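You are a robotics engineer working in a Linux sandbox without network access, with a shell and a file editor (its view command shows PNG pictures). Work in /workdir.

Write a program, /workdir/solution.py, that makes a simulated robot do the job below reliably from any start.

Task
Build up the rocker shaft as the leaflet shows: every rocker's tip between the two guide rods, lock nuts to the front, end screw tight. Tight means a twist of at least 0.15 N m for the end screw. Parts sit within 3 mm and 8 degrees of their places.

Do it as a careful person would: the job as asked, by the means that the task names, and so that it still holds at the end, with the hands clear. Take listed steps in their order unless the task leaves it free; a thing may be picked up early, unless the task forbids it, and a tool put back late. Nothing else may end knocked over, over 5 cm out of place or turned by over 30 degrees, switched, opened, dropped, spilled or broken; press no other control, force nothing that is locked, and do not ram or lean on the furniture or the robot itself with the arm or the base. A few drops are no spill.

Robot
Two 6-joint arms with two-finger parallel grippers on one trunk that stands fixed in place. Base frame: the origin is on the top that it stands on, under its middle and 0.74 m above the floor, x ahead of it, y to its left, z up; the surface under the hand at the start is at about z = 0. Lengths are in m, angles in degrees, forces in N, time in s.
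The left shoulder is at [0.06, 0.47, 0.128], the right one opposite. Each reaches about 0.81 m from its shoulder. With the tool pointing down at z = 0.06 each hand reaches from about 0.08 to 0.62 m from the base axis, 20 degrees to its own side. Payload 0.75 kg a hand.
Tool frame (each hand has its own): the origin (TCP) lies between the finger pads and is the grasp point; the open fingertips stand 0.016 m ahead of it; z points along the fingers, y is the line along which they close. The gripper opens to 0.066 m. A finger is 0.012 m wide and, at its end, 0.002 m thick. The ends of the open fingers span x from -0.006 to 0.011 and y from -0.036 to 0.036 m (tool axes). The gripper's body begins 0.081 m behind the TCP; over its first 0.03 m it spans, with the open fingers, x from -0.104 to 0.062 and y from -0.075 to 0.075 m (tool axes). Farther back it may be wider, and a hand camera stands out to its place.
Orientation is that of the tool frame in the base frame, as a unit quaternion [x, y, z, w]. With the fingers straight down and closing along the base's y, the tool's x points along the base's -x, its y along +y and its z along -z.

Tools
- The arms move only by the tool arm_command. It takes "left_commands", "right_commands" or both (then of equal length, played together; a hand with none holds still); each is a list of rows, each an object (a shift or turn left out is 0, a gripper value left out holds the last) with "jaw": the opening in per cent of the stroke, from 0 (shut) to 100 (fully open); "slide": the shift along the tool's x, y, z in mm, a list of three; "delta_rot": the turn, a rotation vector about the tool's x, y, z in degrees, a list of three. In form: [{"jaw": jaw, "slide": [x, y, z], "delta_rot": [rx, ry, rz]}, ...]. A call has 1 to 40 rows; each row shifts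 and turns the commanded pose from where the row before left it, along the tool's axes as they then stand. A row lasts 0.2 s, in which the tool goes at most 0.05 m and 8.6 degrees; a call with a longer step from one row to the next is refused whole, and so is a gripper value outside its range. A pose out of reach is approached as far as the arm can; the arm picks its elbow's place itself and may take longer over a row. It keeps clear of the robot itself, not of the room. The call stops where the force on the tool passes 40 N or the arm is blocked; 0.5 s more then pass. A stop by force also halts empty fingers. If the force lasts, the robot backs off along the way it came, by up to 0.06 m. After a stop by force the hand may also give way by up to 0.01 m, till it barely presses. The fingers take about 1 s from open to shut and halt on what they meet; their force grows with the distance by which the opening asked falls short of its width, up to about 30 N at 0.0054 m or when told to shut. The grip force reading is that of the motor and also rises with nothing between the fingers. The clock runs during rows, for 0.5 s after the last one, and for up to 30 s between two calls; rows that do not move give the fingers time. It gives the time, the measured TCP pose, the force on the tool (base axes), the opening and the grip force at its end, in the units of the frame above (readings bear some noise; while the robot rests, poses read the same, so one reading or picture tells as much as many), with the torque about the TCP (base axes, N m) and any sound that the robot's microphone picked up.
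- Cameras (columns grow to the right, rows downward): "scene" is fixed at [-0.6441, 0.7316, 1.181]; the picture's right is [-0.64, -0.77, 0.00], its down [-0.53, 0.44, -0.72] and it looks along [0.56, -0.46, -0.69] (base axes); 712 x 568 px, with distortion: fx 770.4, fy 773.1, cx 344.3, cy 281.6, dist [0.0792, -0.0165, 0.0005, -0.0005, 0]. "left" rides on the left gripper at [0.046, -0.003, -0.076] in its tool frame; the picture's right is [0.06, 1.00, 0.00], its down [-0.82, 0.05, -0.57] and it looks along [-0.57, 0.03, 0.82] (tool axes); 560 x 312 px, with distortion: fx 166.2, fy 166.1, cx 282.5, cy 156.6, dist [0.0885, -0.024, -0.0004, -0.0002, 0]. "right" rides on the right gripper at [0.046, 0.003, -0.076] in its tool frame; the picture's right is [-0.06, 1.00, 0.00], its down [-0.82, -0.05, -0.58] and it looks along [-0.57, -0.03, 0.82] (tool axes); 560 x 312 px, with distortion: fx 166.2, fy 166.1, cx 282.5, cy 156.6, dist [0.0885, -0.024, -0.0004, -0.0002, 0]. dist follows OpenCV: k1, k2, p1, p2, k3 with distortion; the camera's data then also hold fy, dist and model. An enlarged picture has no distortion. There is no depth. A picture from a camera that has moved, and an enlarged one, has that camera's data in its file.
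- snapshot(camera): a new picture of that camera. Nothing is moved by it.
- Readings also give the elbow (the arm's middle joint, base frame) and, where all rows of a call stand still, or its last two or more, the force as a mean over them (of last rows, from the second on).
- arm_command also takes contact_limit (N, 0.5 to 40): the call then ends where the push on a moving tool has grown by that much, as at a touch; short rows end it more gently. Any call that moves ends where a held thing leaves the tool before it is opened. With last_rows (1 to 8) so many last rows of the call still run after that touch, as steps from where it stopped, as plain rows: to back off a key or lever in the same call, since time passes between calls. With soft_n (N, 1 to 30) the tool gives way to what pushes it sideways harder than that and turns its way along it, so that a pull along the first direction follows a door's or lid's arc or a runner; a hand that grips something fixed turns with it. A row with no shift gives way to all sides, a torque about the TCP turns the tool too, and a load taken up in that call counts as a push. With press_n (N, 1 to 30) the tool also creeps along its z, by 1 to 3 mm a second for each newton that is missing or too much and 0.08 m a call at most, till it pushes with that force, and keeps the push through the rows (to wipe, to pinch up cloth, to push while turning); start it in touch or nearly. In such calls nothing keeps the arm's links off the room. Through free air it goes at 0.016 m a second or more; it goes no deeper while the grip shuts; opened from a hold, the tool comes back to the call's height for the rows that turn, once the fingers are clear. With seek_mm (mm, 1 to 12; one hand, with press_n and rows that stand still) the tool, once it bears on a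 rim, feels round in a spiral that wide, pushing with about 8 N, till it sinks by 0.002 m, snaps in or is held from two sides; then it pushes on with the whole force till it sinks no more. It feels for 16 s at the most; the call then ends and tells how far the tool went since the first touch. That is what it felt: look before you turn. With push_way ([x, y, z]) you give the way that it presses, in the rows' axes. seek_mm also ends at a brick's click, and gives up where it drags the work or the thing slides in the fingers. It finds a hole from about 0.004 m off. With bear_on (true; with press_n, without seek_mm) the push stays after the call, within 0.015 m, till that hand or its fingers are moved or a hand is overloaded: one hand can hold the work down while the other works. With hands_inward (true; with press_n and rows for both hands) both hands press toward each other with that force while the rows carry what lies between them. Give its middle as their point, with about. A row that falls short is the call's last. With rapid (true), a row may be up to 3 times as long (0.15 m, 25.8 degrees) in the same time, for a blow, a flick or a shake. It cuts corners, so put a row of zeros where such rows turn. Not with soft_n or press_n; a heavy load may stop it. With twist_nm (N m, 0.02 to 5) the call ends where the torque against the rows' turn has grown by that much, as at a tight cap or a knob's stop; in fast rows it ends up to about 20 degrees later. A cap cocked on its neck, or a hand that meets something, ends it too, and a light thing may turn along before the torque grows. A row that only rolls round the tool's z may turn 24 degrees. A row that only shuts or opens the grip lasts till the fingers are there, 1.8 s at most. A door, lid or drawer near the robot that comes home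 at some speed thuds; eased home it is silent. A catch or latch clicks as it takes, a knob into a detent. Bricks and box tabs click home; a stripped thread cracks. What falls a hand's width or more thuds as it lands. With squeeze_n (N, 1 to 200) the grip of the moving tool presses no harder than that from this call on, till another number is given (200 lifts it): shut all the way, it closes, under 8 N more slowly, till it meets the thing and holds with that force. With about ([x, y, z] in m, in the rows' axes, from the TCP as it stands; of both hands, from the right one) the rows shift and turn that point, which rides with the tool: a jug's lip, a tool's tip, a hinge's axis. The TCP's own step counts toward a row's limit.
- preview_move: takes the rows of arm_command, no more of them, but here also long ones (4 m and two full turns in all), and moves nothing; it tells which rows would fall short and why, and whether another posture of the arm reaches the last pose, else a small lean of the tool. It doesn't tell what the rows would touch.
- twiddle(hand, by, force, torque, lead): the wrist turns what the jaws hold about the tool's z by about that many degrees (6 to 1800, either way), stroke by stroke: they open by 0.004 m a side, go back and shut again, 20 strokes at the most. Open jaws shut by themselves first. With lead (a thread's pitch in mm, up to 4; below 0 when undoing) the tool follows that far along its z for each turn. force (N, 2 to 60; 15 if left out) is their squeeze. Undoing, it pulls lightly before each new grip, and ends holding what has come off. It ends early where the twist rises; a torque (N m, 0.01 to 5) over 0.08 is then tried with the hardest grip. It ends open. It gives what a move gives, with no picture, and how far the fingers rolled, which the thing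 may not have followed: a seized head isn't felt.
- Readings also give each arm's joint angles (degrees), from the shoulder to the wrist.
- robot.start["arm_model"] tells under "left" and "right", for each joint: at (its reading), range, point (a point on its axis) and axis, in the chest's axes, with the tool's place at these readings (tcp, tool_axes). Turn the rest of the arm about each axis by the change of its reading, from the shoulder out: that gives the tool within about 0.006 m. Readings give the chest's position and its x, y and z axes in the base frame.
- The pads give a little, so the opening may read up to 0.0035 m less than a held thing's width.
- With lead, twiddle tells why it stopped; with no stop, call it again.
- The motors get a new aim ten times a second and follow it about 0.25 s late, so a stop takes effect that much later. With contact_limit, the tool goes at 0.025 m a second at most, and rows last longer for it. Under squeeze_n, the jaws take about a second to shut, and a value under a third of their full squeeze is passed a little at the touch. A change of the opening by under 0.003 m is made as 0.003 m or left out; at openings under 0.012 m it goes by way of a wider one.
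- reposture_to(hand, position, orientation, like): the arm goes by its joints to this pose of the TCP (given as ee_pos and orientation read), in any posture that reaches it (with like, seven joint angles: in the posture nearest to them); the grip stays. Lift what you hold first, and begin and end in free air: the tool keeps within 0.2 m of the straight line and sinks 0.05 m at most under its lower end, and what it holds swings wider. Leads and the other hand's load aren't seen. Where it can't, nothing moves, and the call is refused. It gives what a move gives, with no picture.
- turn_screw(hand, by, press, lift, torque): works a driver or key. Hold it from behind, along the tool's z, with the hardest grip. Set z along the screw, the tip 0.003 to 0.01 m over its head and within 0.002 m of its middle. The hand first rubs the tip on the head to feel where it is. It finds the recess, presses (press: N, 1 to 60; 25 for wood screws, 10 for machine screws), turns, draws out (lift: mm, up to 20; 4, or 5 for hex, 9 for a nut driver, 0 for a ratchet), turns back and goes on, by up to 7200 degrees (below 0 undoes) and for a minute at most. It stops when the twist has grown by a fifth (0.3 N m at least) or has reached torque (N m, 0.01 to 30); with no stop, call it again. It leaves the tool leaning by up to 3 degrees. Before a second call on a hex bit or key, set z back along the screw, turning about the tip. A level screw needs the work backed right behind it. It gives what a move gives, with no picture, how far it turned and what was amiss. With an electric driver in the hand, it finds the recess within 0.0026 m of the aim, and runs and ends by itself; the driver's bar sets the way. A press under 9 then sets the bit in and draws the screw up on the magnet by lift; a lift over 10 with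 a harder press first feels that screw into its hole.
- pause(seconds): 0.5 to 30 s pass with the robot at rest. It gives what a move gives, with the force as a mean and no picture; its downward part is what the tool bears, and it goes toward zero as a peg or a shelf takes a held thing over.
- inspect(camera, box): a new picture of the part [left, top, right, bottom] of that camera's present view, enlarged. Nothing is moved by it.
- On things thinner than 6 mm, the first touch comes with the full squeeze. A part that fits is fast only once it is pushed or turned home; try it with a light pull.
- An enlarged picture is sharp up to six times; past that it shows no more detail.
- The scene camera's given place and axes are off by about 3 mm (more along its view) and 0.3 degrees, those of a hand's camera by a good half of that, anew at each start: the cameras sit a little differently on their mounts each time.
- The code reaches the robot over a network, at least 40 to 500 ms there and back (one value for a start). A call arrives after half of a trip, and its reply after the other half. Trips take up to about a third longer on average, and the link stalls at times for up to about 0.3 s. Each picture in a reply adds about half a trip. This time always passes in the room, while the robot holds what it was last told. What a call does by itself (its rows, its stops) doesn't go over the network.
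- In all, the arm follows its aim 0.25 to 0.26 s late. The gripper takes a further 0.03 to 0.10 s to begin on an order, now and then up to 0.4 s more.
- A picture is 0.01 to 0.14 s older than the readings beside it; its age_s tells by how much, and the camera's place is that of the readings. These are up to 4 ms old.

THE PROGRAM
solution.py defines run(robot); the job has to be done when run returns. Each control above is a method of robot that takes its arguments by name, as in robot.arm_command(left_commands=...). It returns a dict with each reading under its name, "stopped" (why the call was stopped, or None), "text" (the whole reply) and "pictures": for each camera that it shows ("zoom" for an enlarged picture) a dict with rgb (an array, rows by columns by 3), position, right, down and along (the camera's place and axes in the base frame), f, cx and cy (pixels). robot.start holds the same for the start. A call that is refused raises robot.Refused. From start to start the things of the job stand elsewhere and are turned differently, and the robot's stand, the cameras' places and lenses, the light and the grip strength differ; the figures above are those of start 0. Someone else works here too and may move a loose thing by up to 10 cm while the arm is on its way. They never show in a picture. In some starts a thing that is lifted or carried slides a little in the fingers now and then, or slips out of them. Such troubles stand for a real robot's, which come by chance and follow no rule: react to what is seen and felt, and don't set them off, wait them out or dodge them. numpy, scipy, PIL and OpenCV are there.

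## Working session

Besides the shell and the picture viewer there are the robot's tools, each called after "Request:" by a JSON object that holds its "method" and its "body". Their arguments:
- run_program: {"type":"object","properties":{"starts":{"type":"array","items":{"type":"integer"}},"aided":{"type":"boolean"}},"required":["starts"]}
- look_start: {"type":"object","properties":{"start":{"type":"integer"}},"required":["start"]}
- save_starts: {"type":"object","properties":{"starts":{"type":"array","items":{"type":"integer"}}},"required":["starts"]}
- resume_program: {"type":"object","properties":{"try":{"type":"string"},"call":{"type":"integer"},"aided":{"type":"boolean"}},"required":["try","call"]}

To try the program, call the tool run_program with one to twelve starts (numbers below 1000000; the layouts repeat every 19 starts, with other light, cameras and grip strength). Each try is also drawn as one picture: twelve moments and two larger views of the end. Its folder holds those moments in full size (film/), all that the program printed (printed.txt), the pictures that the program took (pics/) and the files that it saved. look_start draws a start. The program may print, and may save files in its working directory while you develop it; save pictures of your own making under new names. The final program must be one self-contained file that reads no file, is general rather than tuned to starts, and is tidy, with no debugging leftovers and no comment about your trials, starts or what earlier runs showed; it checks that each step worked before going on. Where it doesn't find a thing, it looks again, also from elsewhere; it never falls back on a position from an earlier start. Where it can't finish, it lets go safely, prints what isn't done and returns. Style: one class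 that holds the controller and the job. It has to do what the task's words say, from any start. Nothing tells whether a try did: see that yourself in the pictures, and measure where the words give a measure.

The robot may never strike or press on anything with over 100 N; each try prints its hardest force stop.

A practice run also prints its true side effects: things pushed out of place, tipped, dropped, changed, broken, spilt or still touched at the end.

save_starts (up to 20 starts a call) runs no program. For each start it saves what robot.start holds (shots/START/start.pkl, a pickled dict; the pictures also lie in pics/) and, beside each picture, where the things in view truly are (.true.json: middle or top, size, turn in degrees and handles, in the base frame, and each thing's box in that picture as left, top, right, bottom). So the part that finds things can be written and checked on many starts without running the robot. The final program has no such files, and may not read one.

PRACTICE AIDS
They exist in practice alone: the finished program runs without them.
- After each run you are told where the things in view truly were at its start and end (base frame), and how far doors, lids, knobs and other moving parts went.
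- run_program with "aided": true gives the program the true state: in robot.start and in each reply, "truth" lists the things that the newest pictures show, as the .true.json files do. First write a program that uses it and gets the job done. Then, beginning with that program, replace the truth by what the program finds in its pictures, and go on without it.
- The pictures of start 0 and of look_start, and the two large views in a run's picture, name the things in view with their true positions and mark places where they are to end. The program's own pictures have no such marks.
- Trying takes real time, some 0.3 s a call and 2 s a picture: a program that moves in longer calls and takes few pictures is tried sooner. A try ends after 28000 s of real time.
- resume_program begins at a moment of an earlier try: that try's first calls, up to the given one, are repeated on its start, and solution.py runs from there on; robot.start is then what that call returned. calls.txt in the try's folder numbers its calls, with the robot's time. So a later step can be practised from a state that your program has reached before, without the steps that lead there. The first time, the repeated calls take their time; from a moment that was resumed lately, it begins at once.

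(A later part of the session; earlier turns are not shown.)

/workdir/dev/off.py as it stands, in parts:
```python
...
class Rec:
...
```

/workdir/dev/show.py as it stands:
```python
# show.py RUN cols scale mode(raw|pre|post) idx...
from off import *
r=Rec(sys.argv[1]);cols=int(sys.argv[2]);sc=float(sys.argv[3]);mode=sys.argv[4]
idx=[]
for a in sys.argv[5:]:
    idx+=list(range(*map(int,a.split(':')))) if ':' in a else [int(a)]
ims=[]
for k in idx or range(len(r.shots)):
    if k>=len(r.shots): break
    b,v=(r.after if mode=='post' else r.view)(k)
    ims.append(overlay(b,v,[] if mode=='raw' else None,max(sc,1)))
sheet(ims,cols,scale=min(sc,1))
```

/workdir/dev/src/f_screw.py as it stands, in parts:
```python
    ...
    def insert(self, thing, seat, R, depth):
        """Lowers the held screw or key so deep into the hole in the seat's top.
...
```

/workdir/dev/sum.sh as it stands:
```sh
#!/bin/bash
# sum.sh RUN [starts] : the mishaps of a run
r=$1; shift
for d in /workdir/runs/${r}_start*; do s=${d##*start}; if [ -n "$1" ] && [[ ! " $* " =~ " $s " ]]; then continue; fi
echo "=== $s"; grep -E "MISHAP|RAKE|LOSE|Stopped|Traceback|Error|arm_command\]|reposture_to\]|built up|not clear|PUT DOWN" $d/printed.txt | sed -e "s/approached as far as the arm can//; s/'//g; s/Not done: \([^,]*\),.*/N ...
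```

```bash
cd /workdir; cp -r dev/src dev/src_ctx13a; ls runs | tail -15; dev/sum.sh 042
```

```text
040_start109
040_start110
040_start111
042_start112
042_start113
042_start114
042_start115
042_start116
042_start117
042_start118
042_start119
042_start120
042_start121
042_start122
042_start123
=== 112
[25 t=56 v13] LOSE intake [ 50.28 189.9   -0.  ]
[106 t=172 v43] MISHAP the exhaust did not go onto the shaft [mount, thread]
[358 t=564 v113] MISHAP the exhaust did not go onto the shaft [mount, thread]
[422 t=667 v131] PUT DOWN
[466 t=735 v145] PUT DOWN
The rocker shaft is built up and its end screw is tight.
=== 113
[362 t=570 v111] PUT DOWN
[397 t=617 v122] MISHAP the exhaust did not go onto the shaft [mount, thread]
[472 t=726 v141] PUT DOWN
[521 t=811 v155] RAKE [125.57 -33.65   0.  ] pedestal [-21.64 -83.17] yaw -81 right cost 9.5 0 lean -49 head 60 [  74.15    8.87  121.36   57.35   60.9  -121.58]
[530 t=832 v158] LOSE pedestal [ 103.89 -116.66   -0.  ]
[622 t=966 v190] MISHAP the intake did not go onto the shaft [mount, thread]
   [774 arm_command] stopped in row 4 (left hand): the held thing left the tool; the commanded pose is now the measured one stopped in row 4 (left hand): the held thing l
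The rocker shaft is built up and its end screw is tight.
=== 114
[392 t=712 v124] PUT DOWN
[400 t=725 v126] RAKE [130.   0.   0.] exhaust [ 27.45 168.46] yaw -78 left cost 3.1 0 lean 36 head -100 [ 71.17  10.37 127.9   41.22  61.33  46.05]
[404 t=732 v128] LOSE exhaust [ 27.45 168.46   0.  ]
[404 t=732 v128] MISHAP the exhaust is no longer where it was [mount, fetch, take_or_rake, rake, approach, approach, look]
[409 t=738 v131] RAKE [130.   0.   0.] exhaust [ 27.33 168.28] yaw -78 left cost 3.1 0 lean 36 head -100 [ 71.12  10.25 128.04  41.34  61.18  46.32]
[413 t=746 v133] LOSE exhaust [ 27.33 168.28  -0.  ]
[413 t=746 v133] MISHAP the exhaust is no longer where it was [mount, fetch, take_or_rake, rake, approach, approach, look]
[418 t=752 v136] RAKE [130.   0.   0.] exhaust [ 27.53 168.08] yaw -78 left cost 3.1 0 lean 36 head -110 [ 72.45  13.2  123.34  36.83  66.16  42.4 ]
[427 t=775 v139] LOSE exhaust [157.53 168.11  -0.  ]
[477 t=859 v155] PUT DOWN
   [650 arm_command] stopped in row 4 (left hand): the held thing left the tool; the commanded pose is now the measured one stopped in row 4 (left hand): the held thing l
The rocker shaft is built up and its end screw is tight.
=== 115
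[343 t=567 v107] PUT DOWN
[421 t=701 v130] PUT DOWN
[741 t=1227 v209] MISHAP a place is out of reach [set_key, shift, slide, slide]
The rocker shaft is built up and its end screw is tight.
=== 116
[152 t=236 v57] MISHAP the pedestal did not go onto the shaft [mount, thread]
[353 t=541 v114] PUT DOWN
[394 t=607 v126] LOSE pedestal [ 165.77 -196.31   -0.01]
[435 t=664 v140] PUT DOWN
[750 t=1138 v219] MISHAP a place is out of reach [set_key, shift, slide, slide]
The rocker shaft is built up and its end screw is tight.
=== 117
[87 t=166 v38] PUT DOWN
[343 t=608 v111] PUT DOWN
[494 t=856 v155] MISHAP the pedestal did not go onto the shaft [mount, thread]
[514 t=883 v159] RAKE [ 65.   112.58   0.  ] intake [ 55.48 117.49] yaw -85 left cost 2.5 0 lean 30 head -80 [ 71.43  12.47 121.56  40.16  55.02  63.93]
[525 t=923 v162] LOSE intake [120.44 230.08  -0.01]
   [540 arm_command] stopped in row 7 (left hand): the held thing left the tool; the commanded pose is now the measured one stopped in row 7 (left hand): the held thing l
[540 t=946 v168] MISHAP the arm was stopped [mount, fetch, take_or_rake, pick, shift, slide, slide]
[541 t=946 v168] LOSE intake [117.38 224.76  36.35]
   [557 arm_command] stopped in row 5 (left hand): the held thing left the tool; the commanded pose is now the measured one stopped in row 5 (left hand): the held thing l
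[557 t=970 v175] MISHAP the arm was stopped [mount, fetch, take_or_rake, pick, shift, slide, slide]
   [769 arm_command]  heard: thud
   [770 arm_command]  heard: thud
[775 t=1359 v231] MISHAP the key is not in the screw [tighten, find_standing_key]
[777 t=1362 v232] MISHAP the key is not in the screw [tighten, find_standing_key]
Stopped: the key is not in the screw. ND tightening
=== 118
[263 t=431 v87] MISHAP the intake needs another grip [mount, fetch, take_or_rake, pick, approach, approach]
[265 t=437 v88] LOSE intake [189.44 153.78  -0.01]
[265 t=437 v88] LOSE intake [189.44 153.78  -0.01]
[265 t=437 v88] MISHAP the intake is no longer where it was [mount, fetch, take_or_rake, pick, approach, approach, look]
[403 t=665 v128] RAKE [125.57 -33.65   0.  ] exhaust [ 21.35 255.68] yaw -86 left cost 2.2 0 lean 30 head -100 [ 71.76  -2.66 142.71  32.51  58.97  45.89]
[415 t=696 v131] LOSE exhaust [146.74 221.27  -0.  ]
The rocker shaft is built up and its end screw is tight.
=== 119
[359 t=574 v117] RAKE [125.57 -33.65   0.  ] exhaust [ 50.44 213.76] yaw -88 left cost 1.6 0 lean 24 head -90 [ 72.06   0.2  136.62  29.13  53.71  54.6 ]
[371 t=604 v120] LOSE exhaust [176.1  180.14  -0.  ]
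[415 t=666 v135] PUT DOWN
[452 t=715 v146] RAKE [112.58  65.     0.  ] intake [79.04 97.77] yaw -73 left cost 2.3 0 lean 24 head -80 [ 73.12  12.34 119.22  32.28  48.68  78.29]
[464 t=746 v149] LOSE intake [191.59 162.7   -0.02]
[663 t=1070 v199] MISHAP the key is not where the hand took it [set_key, insert, see_held]
[667 t=1074 v200] PUT DOWN
   [668 arm_command]  heard: thud
   [670 arm_command] stopped in row 7 (right hand): the held thing left the tool; the commanded pose is now the measured one stopped in row 7 (right hand): the held thing
[673 t=1091 v202] MISHAP the key is not where the hand took it [set_key, insert, see_held]
[676 t=1094 v203] LOSE key [200.05   7.42 269.31]
The rocker shaft is built up and its end screw is tight.
=== 120
[42 t=93 v24] LOSE collar [147.47 -70.56  -0.  ]
[42 t=93 v24] LOSE collar [147.47 -70.56  -0.  ]
[42 t=93 v24] MISHAP the collar is no longer where it was [mount, fetch, take_or_rake, pick, approach, approach, look]
[354 t=662 v112] PUT DOWN
   [432 arm_command]  left hand out of reach, : row 3 (row 3: the arm would meet the robots body; short by 0.004 m and 0.0 degrees)
[432 t=803 v134] MISHAP the arm was stopped [mount, fetch, take_or_rake, pick, approach, approach, slide, slide]
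[443 t=822 v138] PUT DOWN
The rocker shaft is built up and its end screw is tight.
=== 121
[369 t=595 v120] LOSE exhaust [125.01 134.65  -0.01]
[369 t=595 v120] LOSE exhaust [125.01 134.65  -0.01]
[369 t=595 v120] MISHAP the exhaust is no longer where it was [mount, fetch, take_or_rake, pick, approach, approach, look]
   [442 arm_command] stopped in row 5 (left hand): the held thing left the tool; the commanded pose is now the measured one stopped in row 5 (left hand): the held thing l
[442 t=740 v142] MISHAP the arm was stopped on its way [mount, thread, travel]
[443 t=741 v142] LOSE intake [267.58 150.99 111.96]
   [598 arm_command] stopped in row 1 (left hand): the held thing left the tool; the commanded pose is now the measured one stopped in row 1 (left hand): the held thing l
The rocker shaft is built up and its end screw is tight.
=== 122
[415 t=620 v124] PUT DOWN
[459 t=684 v138] PUT DOWN
The rocker shaft is built up and its end screw is tight.
=== 123
   [551 arm_command] stopped in row 9 (left hand): the held thing left the tool; the commanded pose is now the measured one stopped in row 9 (left hand): the held thing l
The rocker shaft is built up and its end screw is tight.
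```

```bash
cd /workdir; cat dev/src/f_screw.py
```

```text
    # The end screw and its key.

    def insert(self, thing, seat, R, depth):
        """Lowers the held screw or key so deep into the hole in the seat's top.

        Both are dark, so their ends are measured from higher up, where they stand clear. The
        last millimetre is felt: the end rests lightly on the rim and is nudged till it sinks.
        """
        hand, end = thing.hand, min(solid.low[2] for solid in thing.form.solids) * UP
        landmarks = [seat] + [part for part in self.stack[-3:] if part is not seat]

        def mouth():
            return seat.p + seat.form.height * UP

        def tip():
            p, axes = self.pose(thing)
            return p + axes @ end

        def aim(height, aside=0.):
            return self.aim_for(thing, mouth() + height * UP + aside - end, R, end, CENTRED)

        self.take_turn(hand)
        self.travel(hand, self.reach_aim(hand, aim(16)))
        if seat.kind == 'block' and not self.sees(self.look_at(hand, mouth(), 70), seat):
            self.lose(seat)
            raise self.Failed('the block is no longer where it was')
        for _ in range(4):
            self.see_held(thing, landmarks)
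            self.track(self.look_at(hand, mouth() + 8 * UP, 20), [thing] + landmarks)
            self.nudge(hand, aim(7))
            self.settle(hand, aim(3), 1.3, 4)
            self.track(self.look_at(hand, mouth(), 20), landmarks)
            self.nudge(hand, aim(-1.5), False)
            aside = np.zeros(3)
            for count in range(10):
                if tip()[2] < mouth()[2] - 3.2:
                    break
                if count == 2:
                    self.track(self.look_at(hand, mouth(), 20), landmarks)
                    self.touches(thing, tip(), seat, mouth()[2] - 0.3)
                aside = np.clip(0.5 * aside + 0.3 * (mouth() - tip()) * [1, 1, 0], -2.5, 2.5)
                self.nudge(hand, aim(-4, aside), False)
            self.see_held(thing, landmarks)
            if tip()[2] < mouth()[2] - 2.5 and np.linalg.norm((tip() - mouth())[:2]) < 3:
                break
            self.shift(hand, (mouth()[2] + 16 - tip()[2]) * UP, 4)
        else:
            raise self.Failed(f'the {thing.kind} did not go into its hole')
        if depth > 7:
            self.set_jaws(hand, 0, squeeze_n=LIGHT_GRIP)
        with suppress(self.Failed):                         # it may drop home by itself
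            for height in np.linspace(-4, -depth, int(depth / 8) + 2)[1:]:
                self.nudge(hand, aim(height), False)

    def turns(self, hand, grip, low, high, yaws=range(-180, 180, 3), spare=1.5):
        """Those of the yaws in which this grip can lower a thing from high to low, the best first."""
        options = []
        for yaw in yaws:
            postures = [self.posture(hand, grip, p, turn(2, yaw), spare) for p in (low, high)]
            if all(q is not None for q in postures):
                options.append((self.strain(postures[1]), yaw))
        return [yaw for _, yaw in sorted(options)]

    def handiest(self, thing, leans, turns):
        """The plan to take a thing up that leaves the hand a good choice of turns where it has to go."""
        plans = [plan for lean in leans for plan in islice(self.plans(thing, self.grips(thing, [lean])), 3)]
        choices = [(min(len(turns(plan.hand, plan.grip)), 16), plan) for plan in plans]
        choices.sort(key=lambda choice: choice[1].cost - choice[0])
        return self.first(plan for count, plan in choices if count)

    def screw_turns(self, hand, grip):
        return self.turns(hand, grip, self.on_shaft(SCREW_DROPPED), self.on_shaft(CAP_TOP + SCREW_LENGTH + 16))

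    def set_screw(self):
        """Takes the screw from the block, or from where it fell, and stands it in the shaft's end."""
        screw = self.needed('screw')
        if screw.mounted:
            return
        if screw.lies:
            screw = self.fetch('screw')
        elif not screw.hand:
            self.pick(self.handiest(screw, (22, 28, 34, 40), self.screw_turns))
        hand = screw.hand
        self.insert(screw, self.stack[-1], turn(2, self.first(self.screw_turns(hand, self.grip_on(screw)))), 10)
        self.leave_standing(screw, self.on_shaft(SCREW_DROPPED), 26)
        self.shift(hand, 12 * UP - 20 * self.tool(hand)[1][:, 2])

    def leave_standing(self, thing, p, opening):
        """Lets go of the screw or the key, which then stands at p in its hole."""
        self.let_go(thing, opening)
        thing.p, thing.R, thing.lies, thing.toppled = p, turn(2, yaw_of(thing.R)), None, False
        thing.mounted = p[2] > SHAFT_TOP
        self.doubt(thing, [1, 1, 1.5, 2, 2, 5])

    def dropped_in(self, thing):
        """Whether the screw or the key, which has left the fingers, stands in its hole on the shaft."""
        hand, p = thing.hand, self.pose(thing)[0]
        if thing.kind in ORDER or np.linalg.norm((p - self.jig.p)[:2]) > 10 or not self.the('screw'):
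            return False
        z = SCREW_DROPPED if thing.kind == 'screw' else self.the('screw').p[2] + SCREW_HEAD - 5
        self.leave_standing(thing, self.on_shaft(z), 36)
        return self.sees(self.close_up(hand, thing), thing)

    def needed(self, kind):
        return self.search(f'the {kind}', lambda: self.the(kind))

    def first(self, options):
        for option in options:
            return option
        raise self.Failed('no grip reaches both places')

    def upright(self, point, depth):
        """The free hand that stands most upright with a point so deep between its fingertips, and its axes."""
        options = []
        for hand, lean, swing in product(SIDE, range(0, 34, 2), range(-60, 45, 10)):
            R = leaning(SIDE[hand] * (90 + swing), -lean)
            postures = [self.reach_aim(hand, self.aim_along(point + rise * UP, R, depth), 1.5) for rise in (-6, 30)]
            if all(q is not None for q in postures) and not self.held(hand):
                unrolled = R @ turn(2, SIDE[hand] * postures[0][5])
                options.append((lean ** 2 / 60 + self.strain(postures[0]), hand, unrolled))
        return self.first(sorted(options, key=lambda option: option[0]))[1:]

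    @staticmethod
    def aim_along(point, R, depth):
        """The aim that has the point on the last joint's axis, so deep between the fingertips."""
        inside = (FINGERTIP[2] - depth) * UP
        return aim_at(point - R @ inside, R, inside, CENTRED * [1, 1, 2.5, 1, 1, 0.5])

    def over_screw(self, screw):
        """Brings the hand that will twirl the screw over it; gives that hand and its axes."""
        hand, R = self.upright(screw.p + SCREW_HEAD * UP, 4)
        R = R @ turn(2, -STROKE_ANGLE / 2)
        self.take_turn(hand)
        self.travel(hand, self.reach_aim(hand, self.aim_along(screw.p + (SCREW_HEAD + 16) * UP, R, 4)), 28)
        self.gauge_screw(screw, hand)
        return hand, R

    def gauge_screw(self, screw, hand):
        """Measures how high the screw stands, and turns its model to the corners of its socket."""
        screw.p = self.on_shaft(screw.p[2])
        self.doubt(screw, [0.2, 0.2, 1.5, 0.1, 0.1, 0.1])
        if not self.sees(self.look_at(hand, screw.p, 26), screw, self.stack[-3:]):
            raise self.Failed('the screw is not in the shaft')
        view = self.look_at(hand, screw.p + SCREW_HEAD * UP, 10)
        self.track(view, [screw, self.stack[-1]])
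        rings = [level(circle(radius, corners=96), SCREW_HEAD - 0.4) + screw.p for radius in np.linspace(2.7, 3.5, 6)]
        shades = sample(view.smooth, self.project(view, np.array(rings))).sum((0, 2))
        screw.R = turn(2, -np.degrees(np.angle(-np.fft.fft(shades)[6])) / 6)

    def twirl(self, screw, hand, R, angles):
        """Turns the screw's head between the fingertips by each angle, and then looks at it."""
        aim = self.aim_along(screw.p + SCREW_HEAD * UP, R, np.clip(screw.p[2] + SCREW_HEAD - CAP_TOP - 3.5, 5, 8))
        self.slide(hand, aim, 5)
        self.settle(hand, aim, 1)
        for angle in angles:
            self.set_jaws(hand, 0, squeeze_n=10)
            whole = self.opening(hand) > 8 and self.roll(hand, angle)
            self.set_jaws(hand, 21)
            if not whole:
                break
            screw.p = screw.p - angle / 360 * SCREW_PITCH * UP
            self.roll(hand, -angle)
        self.set_jaws(hand, 28)
        self.shift(hand, 16 * UP, 5)
        self.glide(hand, [self.reach_aim(hand, self.aim_along(screw.p + (SCREW_HEAD + 16) * UP, R, 4), -0.8)])
        self.gauge_screw(screw, hand)

    def run_screw_down(self):
        """Turns the screw in with the fingers till its head is nearly on the cap."""
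        screw = self.the('screw')
        hand, R = self.over_screw(screw)
        for _ in range(10):
            before = screw.p[2]
            strokes = min(int((before - CAP_TOP - 1.2) / SCREW_PITCH * 360 / STROKE_ANGLE), 4)
            if strokes < 1:
                return
            self.twirl(screw, hand, R, [STROKE_ANGLE] * strokes)
            if before - 0.2 * strokes < screw.p[2] < CAP_TOP + 3:
                return
        if screw.p[2] > CAP_TOP + 4.5:
            raise self.Failed('the screw does not run down')

    def key_turns(self, hand, grip, **options):
        top = self.the('screw').p + SCREW_HEAD * UP
        return self.turns(hand, grip, top - 5 * UP, top + 16 * UP, **options)

    def line_up_socket(self, hand, grip):
        """Backs the screw off till its socket stands so that this grip can bring the key into it."""
        screw = self.the('screw')
        for _ in range(8):
            yaws = np.array(self.key_turns(hand, grip))
            middle = np.degrees(np.angle(np.exp(1j * np.radians(yaws)).sum()))
            if abs(wrap(6 * (yaw_of(screw.R) - middle))) / 6 < 1.5 * len(yaws) - 8:
                return
            twirling, R = self.over_screw(screw)
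            self.twirl(screw, twirling, R, [(yaw_of(screw.R) - middle) % 60 - 60])

    def set_key(self):
        """Takes the key from the block and stands it in the screw's socket."""
        screw, key = self.the('screw'), self.key_in_block()
        if key.mounted:
            return
        if not key.hand:
            plan = self.handiest(key, (-35, -40, -45), self.key_turns)
            self.line_up_socket(plan.hand, plan.grip)
            self.pick(plan)
        hand, grip = key.hand, self.grip_on(key)
        if not self.key_turns(hand, grip, yaws=yaw_of(screw.R) + np.arange(0, 360, 60), spare=0.5):
            self.line_up_socket(hand, grip)
        yaw = self.first(self.key_turns(hand, grip, yaws=yaw_of(screw.R) + np.arange(0, 360, 60), spare=0.5))
        self.insert(key, screw, turn(2, yaw), 6)
        self.leave_standing(key, self.pose(key)[0], 36)
        self.shift(hand, 25 * UP - 20 * self.tool(hand)[1][:, 2], 6)

    def find_standing_key(self, key, hand):
        """Measures the key where it stands in the screw."""
        view, yaw, scores = self.close_up(hand, key), yaw_of(key.R), {}
        key.p = self.on_shaft(key.p[2])
        for more in range(-36, 37, 6):
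            key.R = turn(2, yaw + more)
            edges = self.edges(view, key)
            scores[more] = self.match(view, edges, 6 / edges.pixel)[0]
        key.R = turn(2, yaw + max(scores, key=scores.get))
        self.doubt(key, [0.4, 0.4, 1.5, 2.5, 2.5, 6])
        if not self.sees(view, key, self.stack[-2:]):
            raise self.Failed('the key is not in the screw')

    def across(self, key, hand, R, height):
        """The aim with the fingers on both sides of the key's handle and the most room to turn it."""
        y = np.cross(R[:, 2], key.R[:, 0])
        aims = [self.aim_along(key.p + key.R @ HANDLE + height * UP, np.c_[np.cross(side, R[:, 2]), side, R[:, 2]], 7)
                for side in (y / np.linalg.norm(y), -y / np.linalg.norm(y))]
        postures = [self.reach_aim(hand, aim, -0.8) for aim in aims]
        return self.first(aim for _, aim in sorted(((-SIDE[hand] * q[5], aim) for q, aim in zip(postures, aims)
                                                    if q is not None), key=lambda option: option[0]))

    def twist(self, hand):
        """The torque against a clockwise turn of the last joint, with that joint's friction."""
        return -np.dot(self.reply[hand + '_torque'], self.read_pose(hand)[1][:, 2])

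    def tighten(self):
        """Turns the key by its handle, which lies loosely between the fingers, till the twist has risen."""
        key = self.the('key')
        hand, R = self.upright(key.p + key.R @ HANDLE, 7)
        self.take_turn(hand)
        for _ in range(12):
            self.travel(hand, self.reach_aim(hand, self.across(key, hand, R, 30), -0.8), 44)
            self.find_standing_key(key, hand)
            self.travel(hand, self.reach_aim(hand, self.across(key, hand, R, 25), -0.8))
            aim = self.across(key, hand, R, 0)
            self.slide(hand, aim, 5)
            self.settle(hand, aim, 1)
            self.set_jaws(hand, 22, squeeze_n=200)
            start = self.joints(hand)[5]
            while SIDE[hand] * self.joints(hand)[5] > -155 and self.roll(hand, 12) and self.twist(hand) < TIGHT:
                pass
            tight = self.twist(hand) >= TIGHT
            key.R = turn(2, -max(abs(self.joints(hand)[5] - start) - 20, 0)) @ key.R
            self.set_jaws(hand, 44)
            self.shift(hand, 30 * UP)
            self.find_standing_key(key, hand)
            if tight:
                return
        raise self.Failed('the screw did not come tight')

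    def home_turns(self, hand, grip):
        """The yaws in which this grip can put the key back into the block as it stood."""
        bottom = self.needed('block').p + IN_BLOCK['key']
        yaws = yaw_of(self.key_home) + np.array([0, 180, 10, -10, 190, 170, 20, -20, 200, 160])
        return [yaw for yaw in yaws if self.turns(hand, grip, bottom, bottom + 46 * UP, [yaw], 3)
                and self.clearance(hand, self.posture(hand, grip, bottom, turn(2, yaw)), 36, [self.the('key')]) > 0]

    def put_key_back(self):
        """Brings the key to its hole in the block, from the screw or from where it fell."""
        key = self.needed('key')
        if key.mounted:
            plans = list(self.plans(key, self.grips(key, range(0, -56, -5))))
            self.pick(self.first(plan for least in (3, 1, 0) for plan in plans
                                 if len(self.home_turns(plan.hand, plan.grip)) >= least))
        if not key.hand and not key.lies:
            return
        key = self.fetch('key')
        hand, block = key.hand, self.needed('block')
        self.insert(key, block, turn(2, self.first(self.home_turns(hand, self.grip_on(key)))), 30)
        self.leave_standing(key, block.p + IN_BLOCK['key'], 36)
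        self.shift(hand, -HOVER * self.tool(hand)[1][:, 2], 6)
        if not self.sees(self.close_up(hand, key), key, [block]):
            self.fallen.add('key')
            self.lose(key)
            raise self.Failed('the key is not in the block')

    def key_in_block(self):
        """The key; if it has fallen, it is first stood in the block again."""
        if self.needed('key').lies:
            self.put_key_back()
        return self.needed('key')
```

```bash
cd /workdir; cat dev/src/g_job.py
```

```text
    # The job.

    def get_bearings(self):
        """Finds the furnishings and the jig, with each hand in turn, and then the parts."""
        self.find_leaflet()
        for hand in SIDE:
            self.take_turn(hand)
            self.find_jig(hand)
        with suppress(self.Failed):                         # a hidden part may show later on
            self.search('a part', lambda: not self.missing())

    def still_holds(self, hand):
        """Tightens a hand's grip; if the fingers meet nothing, notes that their load has fallen."""
        thing = self.held(hand)
        if thing:
            self.set_jaws(hand, 0, squeeze_n=200)
            if self.opening(hand) > 2:
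                self.doubt(thing, IN_HAND)
                return True
            self.fallen.add(thing.kind)
            if not self.dropped_in(thing):
                self.lose(thing)
        return False

    def recover(self):
        """After a mishap: finds out what the fingers still hold and lifts that off the shaft.

        A thing that can't be made out in the fingers is set down, to be found and taken anew.
        """
        for hand in filter(self.still_holds, SIDE):
            thing = self.held(hand)
            p = self.pose(thing)[0]
            if np.linalg.norm((p - self.jig.p)[:2]) < 15 and p[2] < SHAFT_TOP + HOVER:
                with suppress(self.Failed):
                    self.shift(hand, (SHAFT_TOP + HOVER - p[2]) * UP, 5)
            if self.still_holds(hand) and not self.sees(self.close_up(hand, thing), thing):
                self.put_down(thing)

    def persist(self, step, *arguments):
        """Does a step of the job, setting out anew after a mishap."""
        for tries_left in range(ATTEMPTS)[::-1]:
            try:
                return step(*arguments)
            except (self.Failed, self.robot.Refused) as mishap:
                with suppress(self.Failed, self.robot.Refused):
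                    self.recover()
                if not tries_left:
                    raise
                print('Trying again:', mishap)

    def clear_hands(self):
        """Sets down what a hand still holds and takes both hands away from the work."""
        for hand in SIDE:
            if self.held(hand):
                self.put_away(self.held(hand))
            self.park(hand)

    def build(self):
        steps = [('finding the jig and the parts', self.get_bearings)]
        for number, kind in enumerate(ORDER, 1):
            steps += [(f'part {number} ({kind})', self.mount, number), (f'the check of part {number}', self.check_seat)]
        steps += [('the end screw', self.set_screw), ('running the screw down', self.run_screw_down),
                  ('setting the key', self.set_key), ('tightening', self.tighten),
                  ('putting the key back', self.put_key_back)]
        try:
            while steps:
                self.persist(*steps[0][1:])
                steps.pop(0)
            print('The rocker shaft is built up and its end screw is tight.')
        except (self.Failed, self.robot.Refused) as mishap:
            print(f'Stopped: {mishap}. Not done: {", ".join(name for name, *_ in steps)}.')
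        try:
            self.persist(self.clear_hands)
        except (self.Failed, self.robot.Refused) as mishap:
            print(f'The hands are not clear: {mishap}.')


def run(robot):
    ShaftBuilder(robot).build()
```

```bash
cd /workdir; grep -v '^\s*$' runs/042_start117/printed.txt | tail -70 | cut -c1-220; sed -n '755,790p' runs/042_start117/calls.txt | cut -c1-200
```

```text
[732 t=1285 v215]  slide [199.82  58.92 300.66] err [ 0.06  0.34  0.24 -0.09 -0.06 -0.58] F=[-3.9, 13.1, -8.7] T=[-0.1, -0.08, -0.08] w=27.9 g=0.0
[734 t=1286 v216]  track screw ok p [201.15  56.74 266.04] axis [0. 0.] yaw -5.2 agree 1.00   jig [201.12  56.74]
[735 t=1286 v217]  track screw ok p [201.15  56.78 266.  ] axis [-0.    0.01] yaw -5.2 agree 1.00   jig [201.12  56.74]
[735 t=1286 v217] GAUGE z 266.00 yaw 33.9 [('screw', [200.0, 55.0, 261.0], 61.0, 0)]
[735 t=1286 v217] MARK set_key 
[735 t=1286 v217] PICK key [ 316.05 -268.39] yaw -79 right cost 6.2 36 lean -45 head 180 [ 57.26  20.21 101.41 -30.97  93.13 144.64]
[737 t=1293 v217]  jaws 36 F=[1.5, 1.2, 0.9] T=[-0.12, -0.01, -0.05] w=36.0 g=0.1
[741 t=1298 v219]  track key ok p [ 312.83 -268.61    6.  ] axis [-0.  0.] yaw -79.7 agree 0.95   jig [201.13  56.74]
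[741 t=1298 v219]  track block ok p [ 313.05 -270.55    0.01] axis [-0.  0.] yaw -79.5 agree 1.00   jig [201.13  56.74]
[742 t=1301 v219]  slide [ 309.6  -250.81  102.76] err [-0.46  0.21 -0.82  0.02  0.08 -0.02] F=[5.1, 9.5, -1.8] T=[-0.06, 0.18, -0.03] w=36.0 g=0.1
[743 t=1301 v220]  track key ok p [ 312.85 -268.55    6.  ] axis [-0.  0.] yaw -79.7 agree 0.94   jig [201.13  56.74]
[743 t=1301 v220]  track block ok p [ 313.06 -270.53    0.01] axis [-0.  0.] yaw -79.5 agree 1.00   jig [201.13  56.74]
[744 t=1303 v220]  slide [ 311.32 -260.14   93.22] err [ 0.24 -0.18 -0.36  0.08  0.02  0.13] F=[5.8, 10.0, -1.8] T=[-0.1, 0.18, -0.03] w=36.0 g=0.0
[745 t=1304 v220]  jaws 0 F=[2.8, 5.2, 0.0] T=[-0.05, 0.13, 0.01] w=14.9 g=25.9
[746 t=1307 v220]  slide [ 311.79 -260.75  133.66] err [-0.05  0.65  0.42  0.24  0.03 -0.12] F=[-0.9, -1.0, -7.1] T=[0.22, -0.02, 0.01] w=14.9 g=26.0
[747 t=1307 v221]  track key ok p [ 313.61 -272.07   45.52] axis [0.23 1.34] yaw -80.0 agree 1.00 inhand [54.88 -0.23 69.38] jig [201.13  56.74]
[749 t=1317 v222]  track key ok p [201.3   57.74 289.81] axis [ 0.23 -0.67] yaw 93.7 agree 0.80 inhand [54.07  0.01 70.18] jig [201.13  56.74]
[749 t=1317 v222]  track screw unseen p [201.15  56.78 266.  ] axis [-0.  0.] yaw -26.1 agree 0.00   jig [201.13  56.74]
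[750 t=1317 v223]  track key ok p [202.91  55.46 291.87] axis [-0.16  1.49] yaw 93.8 agree 0.95 inhand [56.58  0.01 67.66] jig [201.14  56.74]
[750 t=1317 v223]  track screw ok p [201.03  56.76 266.32] axis [-0. -0.] yaw -26.1 agree 0.79   jig [201.14  56.74]
[751 t=1320 v223]  nudge z 281.3 err [-0.02  0.23  0.38 -0.07  0.32  0.91] F=[6.0, 14.6, 8.5] T=[-0.14, 0.17, 0.01] w=14.9 g=26.0
[752 t=1320 v224]  track screw ok p [200.99  56.76 266.44] axis [-0.01  0.  ] yaw -26.1 agree 1.00   jig [201.15  56.74]
[753 t=1322 v224]  nudge z 272.9 err [ 0.11  0.09 -5.92  0.04  0.22  0.88] F=[-0.3, -3.3, 3.9] T=[-0.08, 0.06, 0.02] w=14.9 g=25.9
[754 t=1324 v224]  nudge z 270.4 err [ 0.33 -1.12 -8.55 -0.11  0.21  0.88] F=[2.5, 4.2, 10.9] T=[-0.06, 0.23, -0.01] w=14.9 g=26.2
[755 t=1325 v224]  nudge z 270.4 err [ 0.38 -1.35 -8.61 -0.42  0.75  0.24] F=[-0.6, 0.9, 4.6] T=[0.37, -0.12, -0.16] w=14.9 g=26.1
[756 t=1325 v225]  track screw ok p [200.97  56.76 266.47] axis [-0.01  0.  ] yaw -26.1 agree 1.00   jig [201.15  56.74]
[757 t=1327 v225]  nudge z 270.7 err [-0.04  4.59  3.22  2.2   0.29  0.15] F=[5.2, 13.8, 7.3] T=[-0.02, 0.08, 0.03] w=14.9 g=25.6
[758 t=1327 v226]  track key ok p [201.28  50.15 267.54] axis [-0.43  2.21] yaw 93.5 agree 0.68 inhand [56.74 -0.27 70.18] jig [201.15  56.73]
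[758 t=1327 v226]  track screw unseen p [200.95  56.72 266.66] axis [-0. -0.] yaw -26.1 agree 0.91   jig [201.15  56.73]
[759 t=1330 v226]  slide [201.88  42.12 380.55] err [ 0.54  0.12  1.3   0.01 -0.11 -0.15] F=[-6.0, -13.0, -10.2] T=[0.18, -0.01, 0.06] w=14.9 g=26.0
[760 t=1330 v227]  track key ok p [200.31  50.25 289.68] axis [-0.28  1.42] yaw 93.8 agree 0.74 inhand [56.06 -0.32 70.83] jig [201.15  56.73]
[760 t=1330 v227]  track screw unseen p [200.95  56.72 266.67] axis [-0. -0.] yaw -26.1 agree 0.00   jig [201.15  56.73]
[761 t=1330 v228]  track key ok p [200.72  51.56 290.14] axis [-0.28  0.62] yaw 93.8 agree 0.92 inhand [55.29 -0.27 71.56] jig [201.15  56.73]
[761 t=1330 v228]  track screw ok p [200.94  56.72 266.68] axis [-0. -0.] yaw -26.1 agree 0.94   jig [201.15  56.73]
[762 t=1333 v228]  nudge z 281.7 err [-1.63 -0.18  5.02  0.86 -0.06  0.69] F=[1.1, 1.8, 3.1] T=[-0.14, -0.01, 0.1] w=14.9 g=25.6
[763 t=1334 v228]  settle [-1.63 -0.18  1.02  0.86 -0.06  0.69] -> [-0.28  0.01 -1.63  0.53 -0.1   0.77] 1 moves
[764 t=1334 v229]  track screw ok p [200.95  56.72 266.66] axis [-0. -0.] yaw -26.1 agree 0.96   jig [201.15  56.73]
[765 t=1336 v229]  nudge z 273.2 err [-0.64  0.75 -0.62  1.24 -0.37  1.09] F=[1.1, 1.6, 5.2] T=[-0.2, -0.05, 0.06] w=14.9 g=26.3
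[766 t=1338 v229]  nudge z 270.7 err [-0.85  0.41  0.52  0.35  0.18  1.03] F=[5.5, 14.2, 8.7] T=[-0.22, 0.03, -0.09] w=14.9 g=26.0
[767 t=1338 v230]  track key ok p [201.4   57.71 269.89] axis [-0.18 -0.9 ] yaw 92.6 agree 0.72 inhand [54.41 -0.4  72.78] jig [201.15  56.73]
[767 t=1338 v230]  track screw unseen p [200.95  56.72 266.66] axis [-0. -0.] yaw -26.1 agree 0.86   jig [201.15  56.73]
[768 t=1339 v230]  nudge z 268.7 err [-0.26 -1.1  -0.23 -0.9   0.17  1.3 ] F=[6.1, 13.3, 8.3] T=[-0.23, 0.07, -0.01] w=14.9 g=25.6
   [769 arm_command]  heard: thud
[769 t=1341 v230]  jaws 36 F=[1.6, 5.6, 3.7] T=[-0.21, 0.03, -0.02] w=36.0 g=0.1
   [770 arm_command]  heard: thud
[770 t=1344 v230]  slide [202.99  32.21 398.54] err [-0.42  0.55  0.2  -0.35  0.22 -0.05] F=[-5.4, -12.3, -11.6] T=[0.15, -0.07, 0.03] w=36.0 g=0.1
[770 t=1344 v230] MARK tighten 
[772 t=1353 v230]  jaws 44 F=[0.1, 0.7, 0.2] T=[-0.08, -0.02, -0.06] w=44.0 g=0.1
[775 t=1359 v231]  track key GONE p [201.15  56.73 268.94] axis [0. 0.] yaw 74.6 agree 0.18   jig [201.15  56.73]
[775 t=1359 v231] MISHAP the key is not in the screw ['tighten', 'find_standing_key']
Trying again: the key is not in the screw
[777 t=1362 v232]  track key GONE p [201.15  56.73 268.99] axis [0. 0.] yaw 74.6 agree 0.24   jig [201.15  56.73]
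[777 t=1362 v232] MISHAP the key is not in the screw ['tighten', 'find_standing_key']
Trying again: the key is not in the screw
[779 t=1363 v233]  track key GONE p [201.15  56.73 269.04] axis [0. 0.] yaw 74.6 agree 0.30   jig [201.15  56.73]
[779 t=1363 v233] MISHAP the key is not in the screw ['tighten', 'find_standing_key']
Trying again: the key is not in the screw
[781 t=1365 v234]  track key GONE p [201.15  56.73 269.09] axis [0. 0.] yaw 74.6 agree 0.23   jig [201.15  56.73]
[781 t=1365 v234] MISHAP the key is not in the screw ['tighten', 'find_standing_key']
Trying again: the key is not in the screw
[783 t=1367 v235]  track key GONE p [201.15  56.73 269.14] axis [0. 0.] yaw 74.6 agree 0.27   jig [201.15  56.73]
[783 t=1367 v235] MISHAP the key is not in the screw ['tighten', 'find_standing_key']
Trying again: the key is not in the screw
[785 t=1369 v236]  track key GONE p [201.15  56.73 269.19] axis [0. 0.] yaw 74.6 agree 0.25   jig [201.15  56.73]
[785 t=1369 v236] MISHAP the key is not in the screw ['tighten', 'find_standing_key']
Trying again: the key is not in the screw
[787 t=1370 v237]  track key GONE p [201.15  56.73 269.24] axis [0. 0.] yaw 74.6 agree 0.22   jig [201.15  56.73]
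[787 t=1370 v237] MISHAP the key is not in the screw ['tighten', 'find_standing_key']
Stopped: the key is not in the screw. Not done: tightening, putting the key back.
[787 t=1370 v237] MARK clear_hands 
755 1325.2 s arm_command
756 1325.5 s inspect
757 1327.1 s arm_command
758 1327.4 s inspect
759 1330.2 s arm_command
760 1330.5 s inspect
761 1331.0 s inspect
762 1333.0 s arm_command
763 1334.3 s arm_command
764 1334.6 s inspect
765 1336.2 s arm_command
766 1337.6 s arm_command
767 1337.8 s inspect
768 1339.3 s arm_command
769 1341.3 s arm_command
770 1344.2 s arm_command
771 1351.9 s arm_command
772 1353.1 s arm_command
773 1354.2 s reposture_to
774 1358.8 s arm_command
775 1359.0 s inspect
776 1361.6 s arm_command
777 1361.8 s inspect
778 1363.4 s arm_command
779 1363.6 s inspect
780 1365.1 s arm_command
781 1365.4 s inspect
782 1366.9 s arm_command
783 1367.2 s inspect
784 1368.7 s arm_command
785 1369.0 s inspect
786 1370.5 s arm_command
787 1370.8 s inspect
788 1375.4 s arm_command
789 1376.3 s reposture_to
790 1377.6 s arm_command
```

```bash
cd /workdir/dev; python3 show.py 042_start117 3 0.8 raw 225:234
```

```text
(no output)
```

```bash
cd /workdir/dev; python3 show.py 042_start117 4 0.6 post 220:232; ls -la v/a.png
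```

```text
ls: cannot access 'v/a.png': No such file or directory
```

View /workdir/dev/v/a.png

```text
The path /workdir/dev/v/a.png does not exist. Please provide a valid path.
```

```bash
cd /workdir; cat dev/show.py; ls v dev/v 2>/dev/null | head
```

```text
# show.py RUN cols scale mode(raw|pre|post) idx...
from off import *
r=Rec(sys.argv[1]);cols=int(sys.argv[2]);sc=float(sys.argv[3]);mode=sys.argv[4]
idx=[]
for a in sys.argv[5:]:
    idx+=list(range(*map(int,a.split(':')))) if ':' in a else [int(a)]
ims=[]
for k in idx or range(len(r.shots)):
    if k>=len(r.shots): break
    b,v=(r.after if mode=='post' else r.view)(k)
    ims.append(overlay(b,v,[] if mode=='raw' else None,max(sc,1)))
sheet(ims,cols,scale=min(sc,1))
v:
a.png
b.png
m0.png
m1.png
m2.png
```

View /workdir/v/a.png

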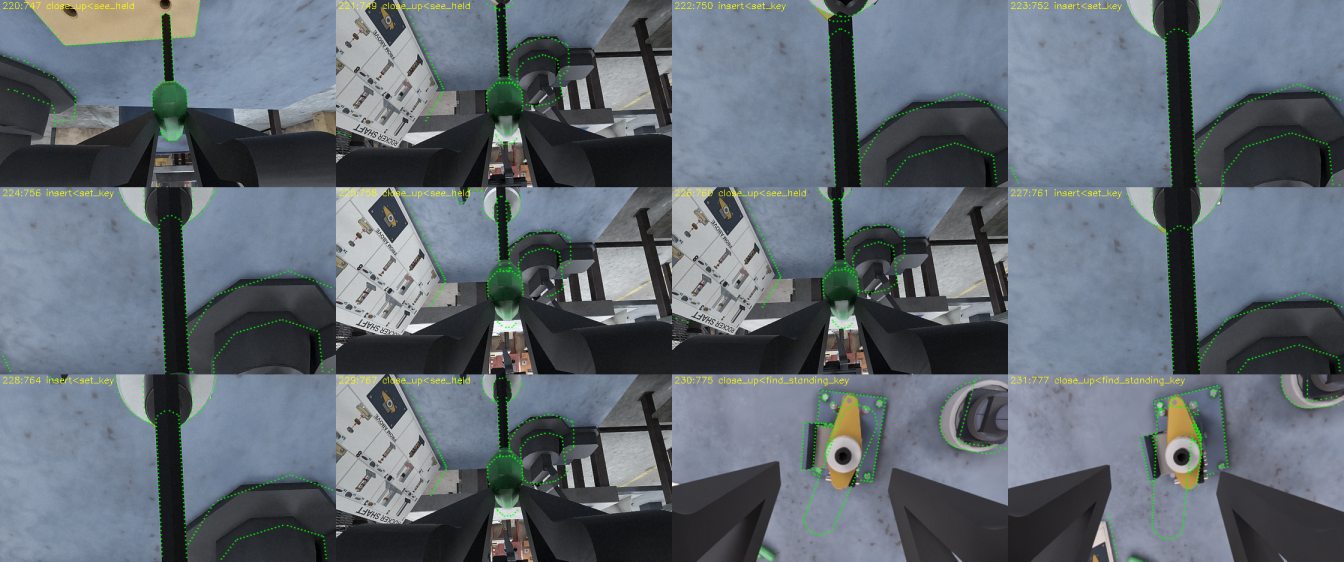

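```bash
cd /workdir/dev; cat > /tmp/t.py <<'E'
import sys; sys.path.insert(0,'/workdir/dev')
from off import *
r=Rec('042_start117')
for k in range(215,238):
    if k>=len(r.shots): break
    t=r.shots[k]['truth']
    print(k,[ (x.get('name'),x.get('middle') or x.get('top'),x.get('turn'),x.get('tilt'),x.get('size')) for x in t if any(w in x.get('name','') for w in ('key','screw'))])
E
python3 /tmp/t.py; ls /workdir/runs/042_start117; python3 show.py 042_start117 3 1 raw 223 224 225 227 228 229
```

```text
215 [('end screw', None, None, 0, [0.013, 0.013, 0.026]), ('hex key', None, None, 0, [0.064, 0.016, 0.084])]
216 [('end screw', None, None, 0, [0.013, 0.013, 0.026]), ('hex key', None, None, 0, [0.064, 0.016, 0.084])]
217 [('end screw', None, None, 0, [0.013, 0.013, 0.026]), ('hex key', None, None, 0, [0.064, 0.016, 0.084])]
218 [('end screw', None, None, 0, [0.013, 0.013, 0.026]), ('hex key', None, None, 0, [0.064, 0.016, 0.084])]
219 [('end screw', None, None, 0, [0.013, 0.013, 0.026]), ('hex key', None, None, 0, [0.064, 0.016, 0.084])]
220 [('end screw', None, None, 0, [0.013, 0.013, 0.026]), ('hex key', None, None, 1, [0.064, 0.016, 0.084])]
221 [('end screw', None, None, 0, [0.013, 0.013, 0.026]), ('hex key', None, None, 4, [0.064, 0.016, 0.084])]
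222 [('end screw', None, None, 0, [0.013, 0.013, 0.026]), ('hex key', None, None, 4, [0.064, 0.016, 0.084])]
223 [('end screw', None, None, 0, [0.013, 0.013, 0.026]), ('hex key', None, None, 5, [0.064, 0.016, 0.084])]
224 [('end screw', None, None, 0, [0.013, 0.013, 0.026]), ('hex key', None, None, 5, [0.064, 0.016, 0.084])]
225 [('end screw', None, None, 0, [0.013, 0.013, 0.026]), ('hex key', None, None, 6, [0.064, 0.016, 0.084])]
226 [('end screw', None, None, 0, [0.013, 0.013, 0.026]), ('hex key', None, None, 6, [0.064, 0.016, 0.084])]
227 [('end screw', None, None, 0, [0.013, 0.013, 0.026]), ('hex key', None, None, 6, [0.064, 0.016, 0.084])]
228 [('end screw', None, None, 0, [0.013, 0.013, 0.026]), ('hex key', None, None, 6, [0.064, 0.016, 0.084])]
229 [('end screw', None, None, 0, [0.013, 0.013, 0.026]), ('hex key', None, None, 6, [0.064, 0.016, 0.084])]
230 [('end screw', None, None, 0, [0.013, 0.013, 0.026]), ('screw block', None, None, 0, [0.06, 0.12, 0.036])]
231 [('end screw', None, None, 0, [0.013, 0.013, 0.026]), ('screw block', None, None, 0, [0.06, 0.12, 0.036])]
232 [('end screw', None, None, 0, [0.013, 0.013, 0.026]), ('screw block', None, None, 0, [0.06, 0.12, 0.036])]
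233 [('end screw', None, None, 0, [0.013, 0.013, 0.026]), ('screw block', None, None, 0, [0.06, 0.12, 0.036])]
234 [('end screw', None, None, 0, [0.013, 0.013, 0.026]), ('screw block', None, None, 0, [0.06, 0.12, 0.036])]
235 [('end screw', None, None, 0, [0.013, 0.013, 0.026]), ('screw block', None, None, 0, [0.06, 0.12, 0.036])]
236 [('end screw', None, None, 0, [0.013, 0.013, 0.026]), ('screw block', None, None, 0, [0.06, 0.12, 0.036])]
calls.txt
film
film.png
pics
printed.txt
rec.pkl
solution.py
states0.bin
states1.bin
states2.bin
```

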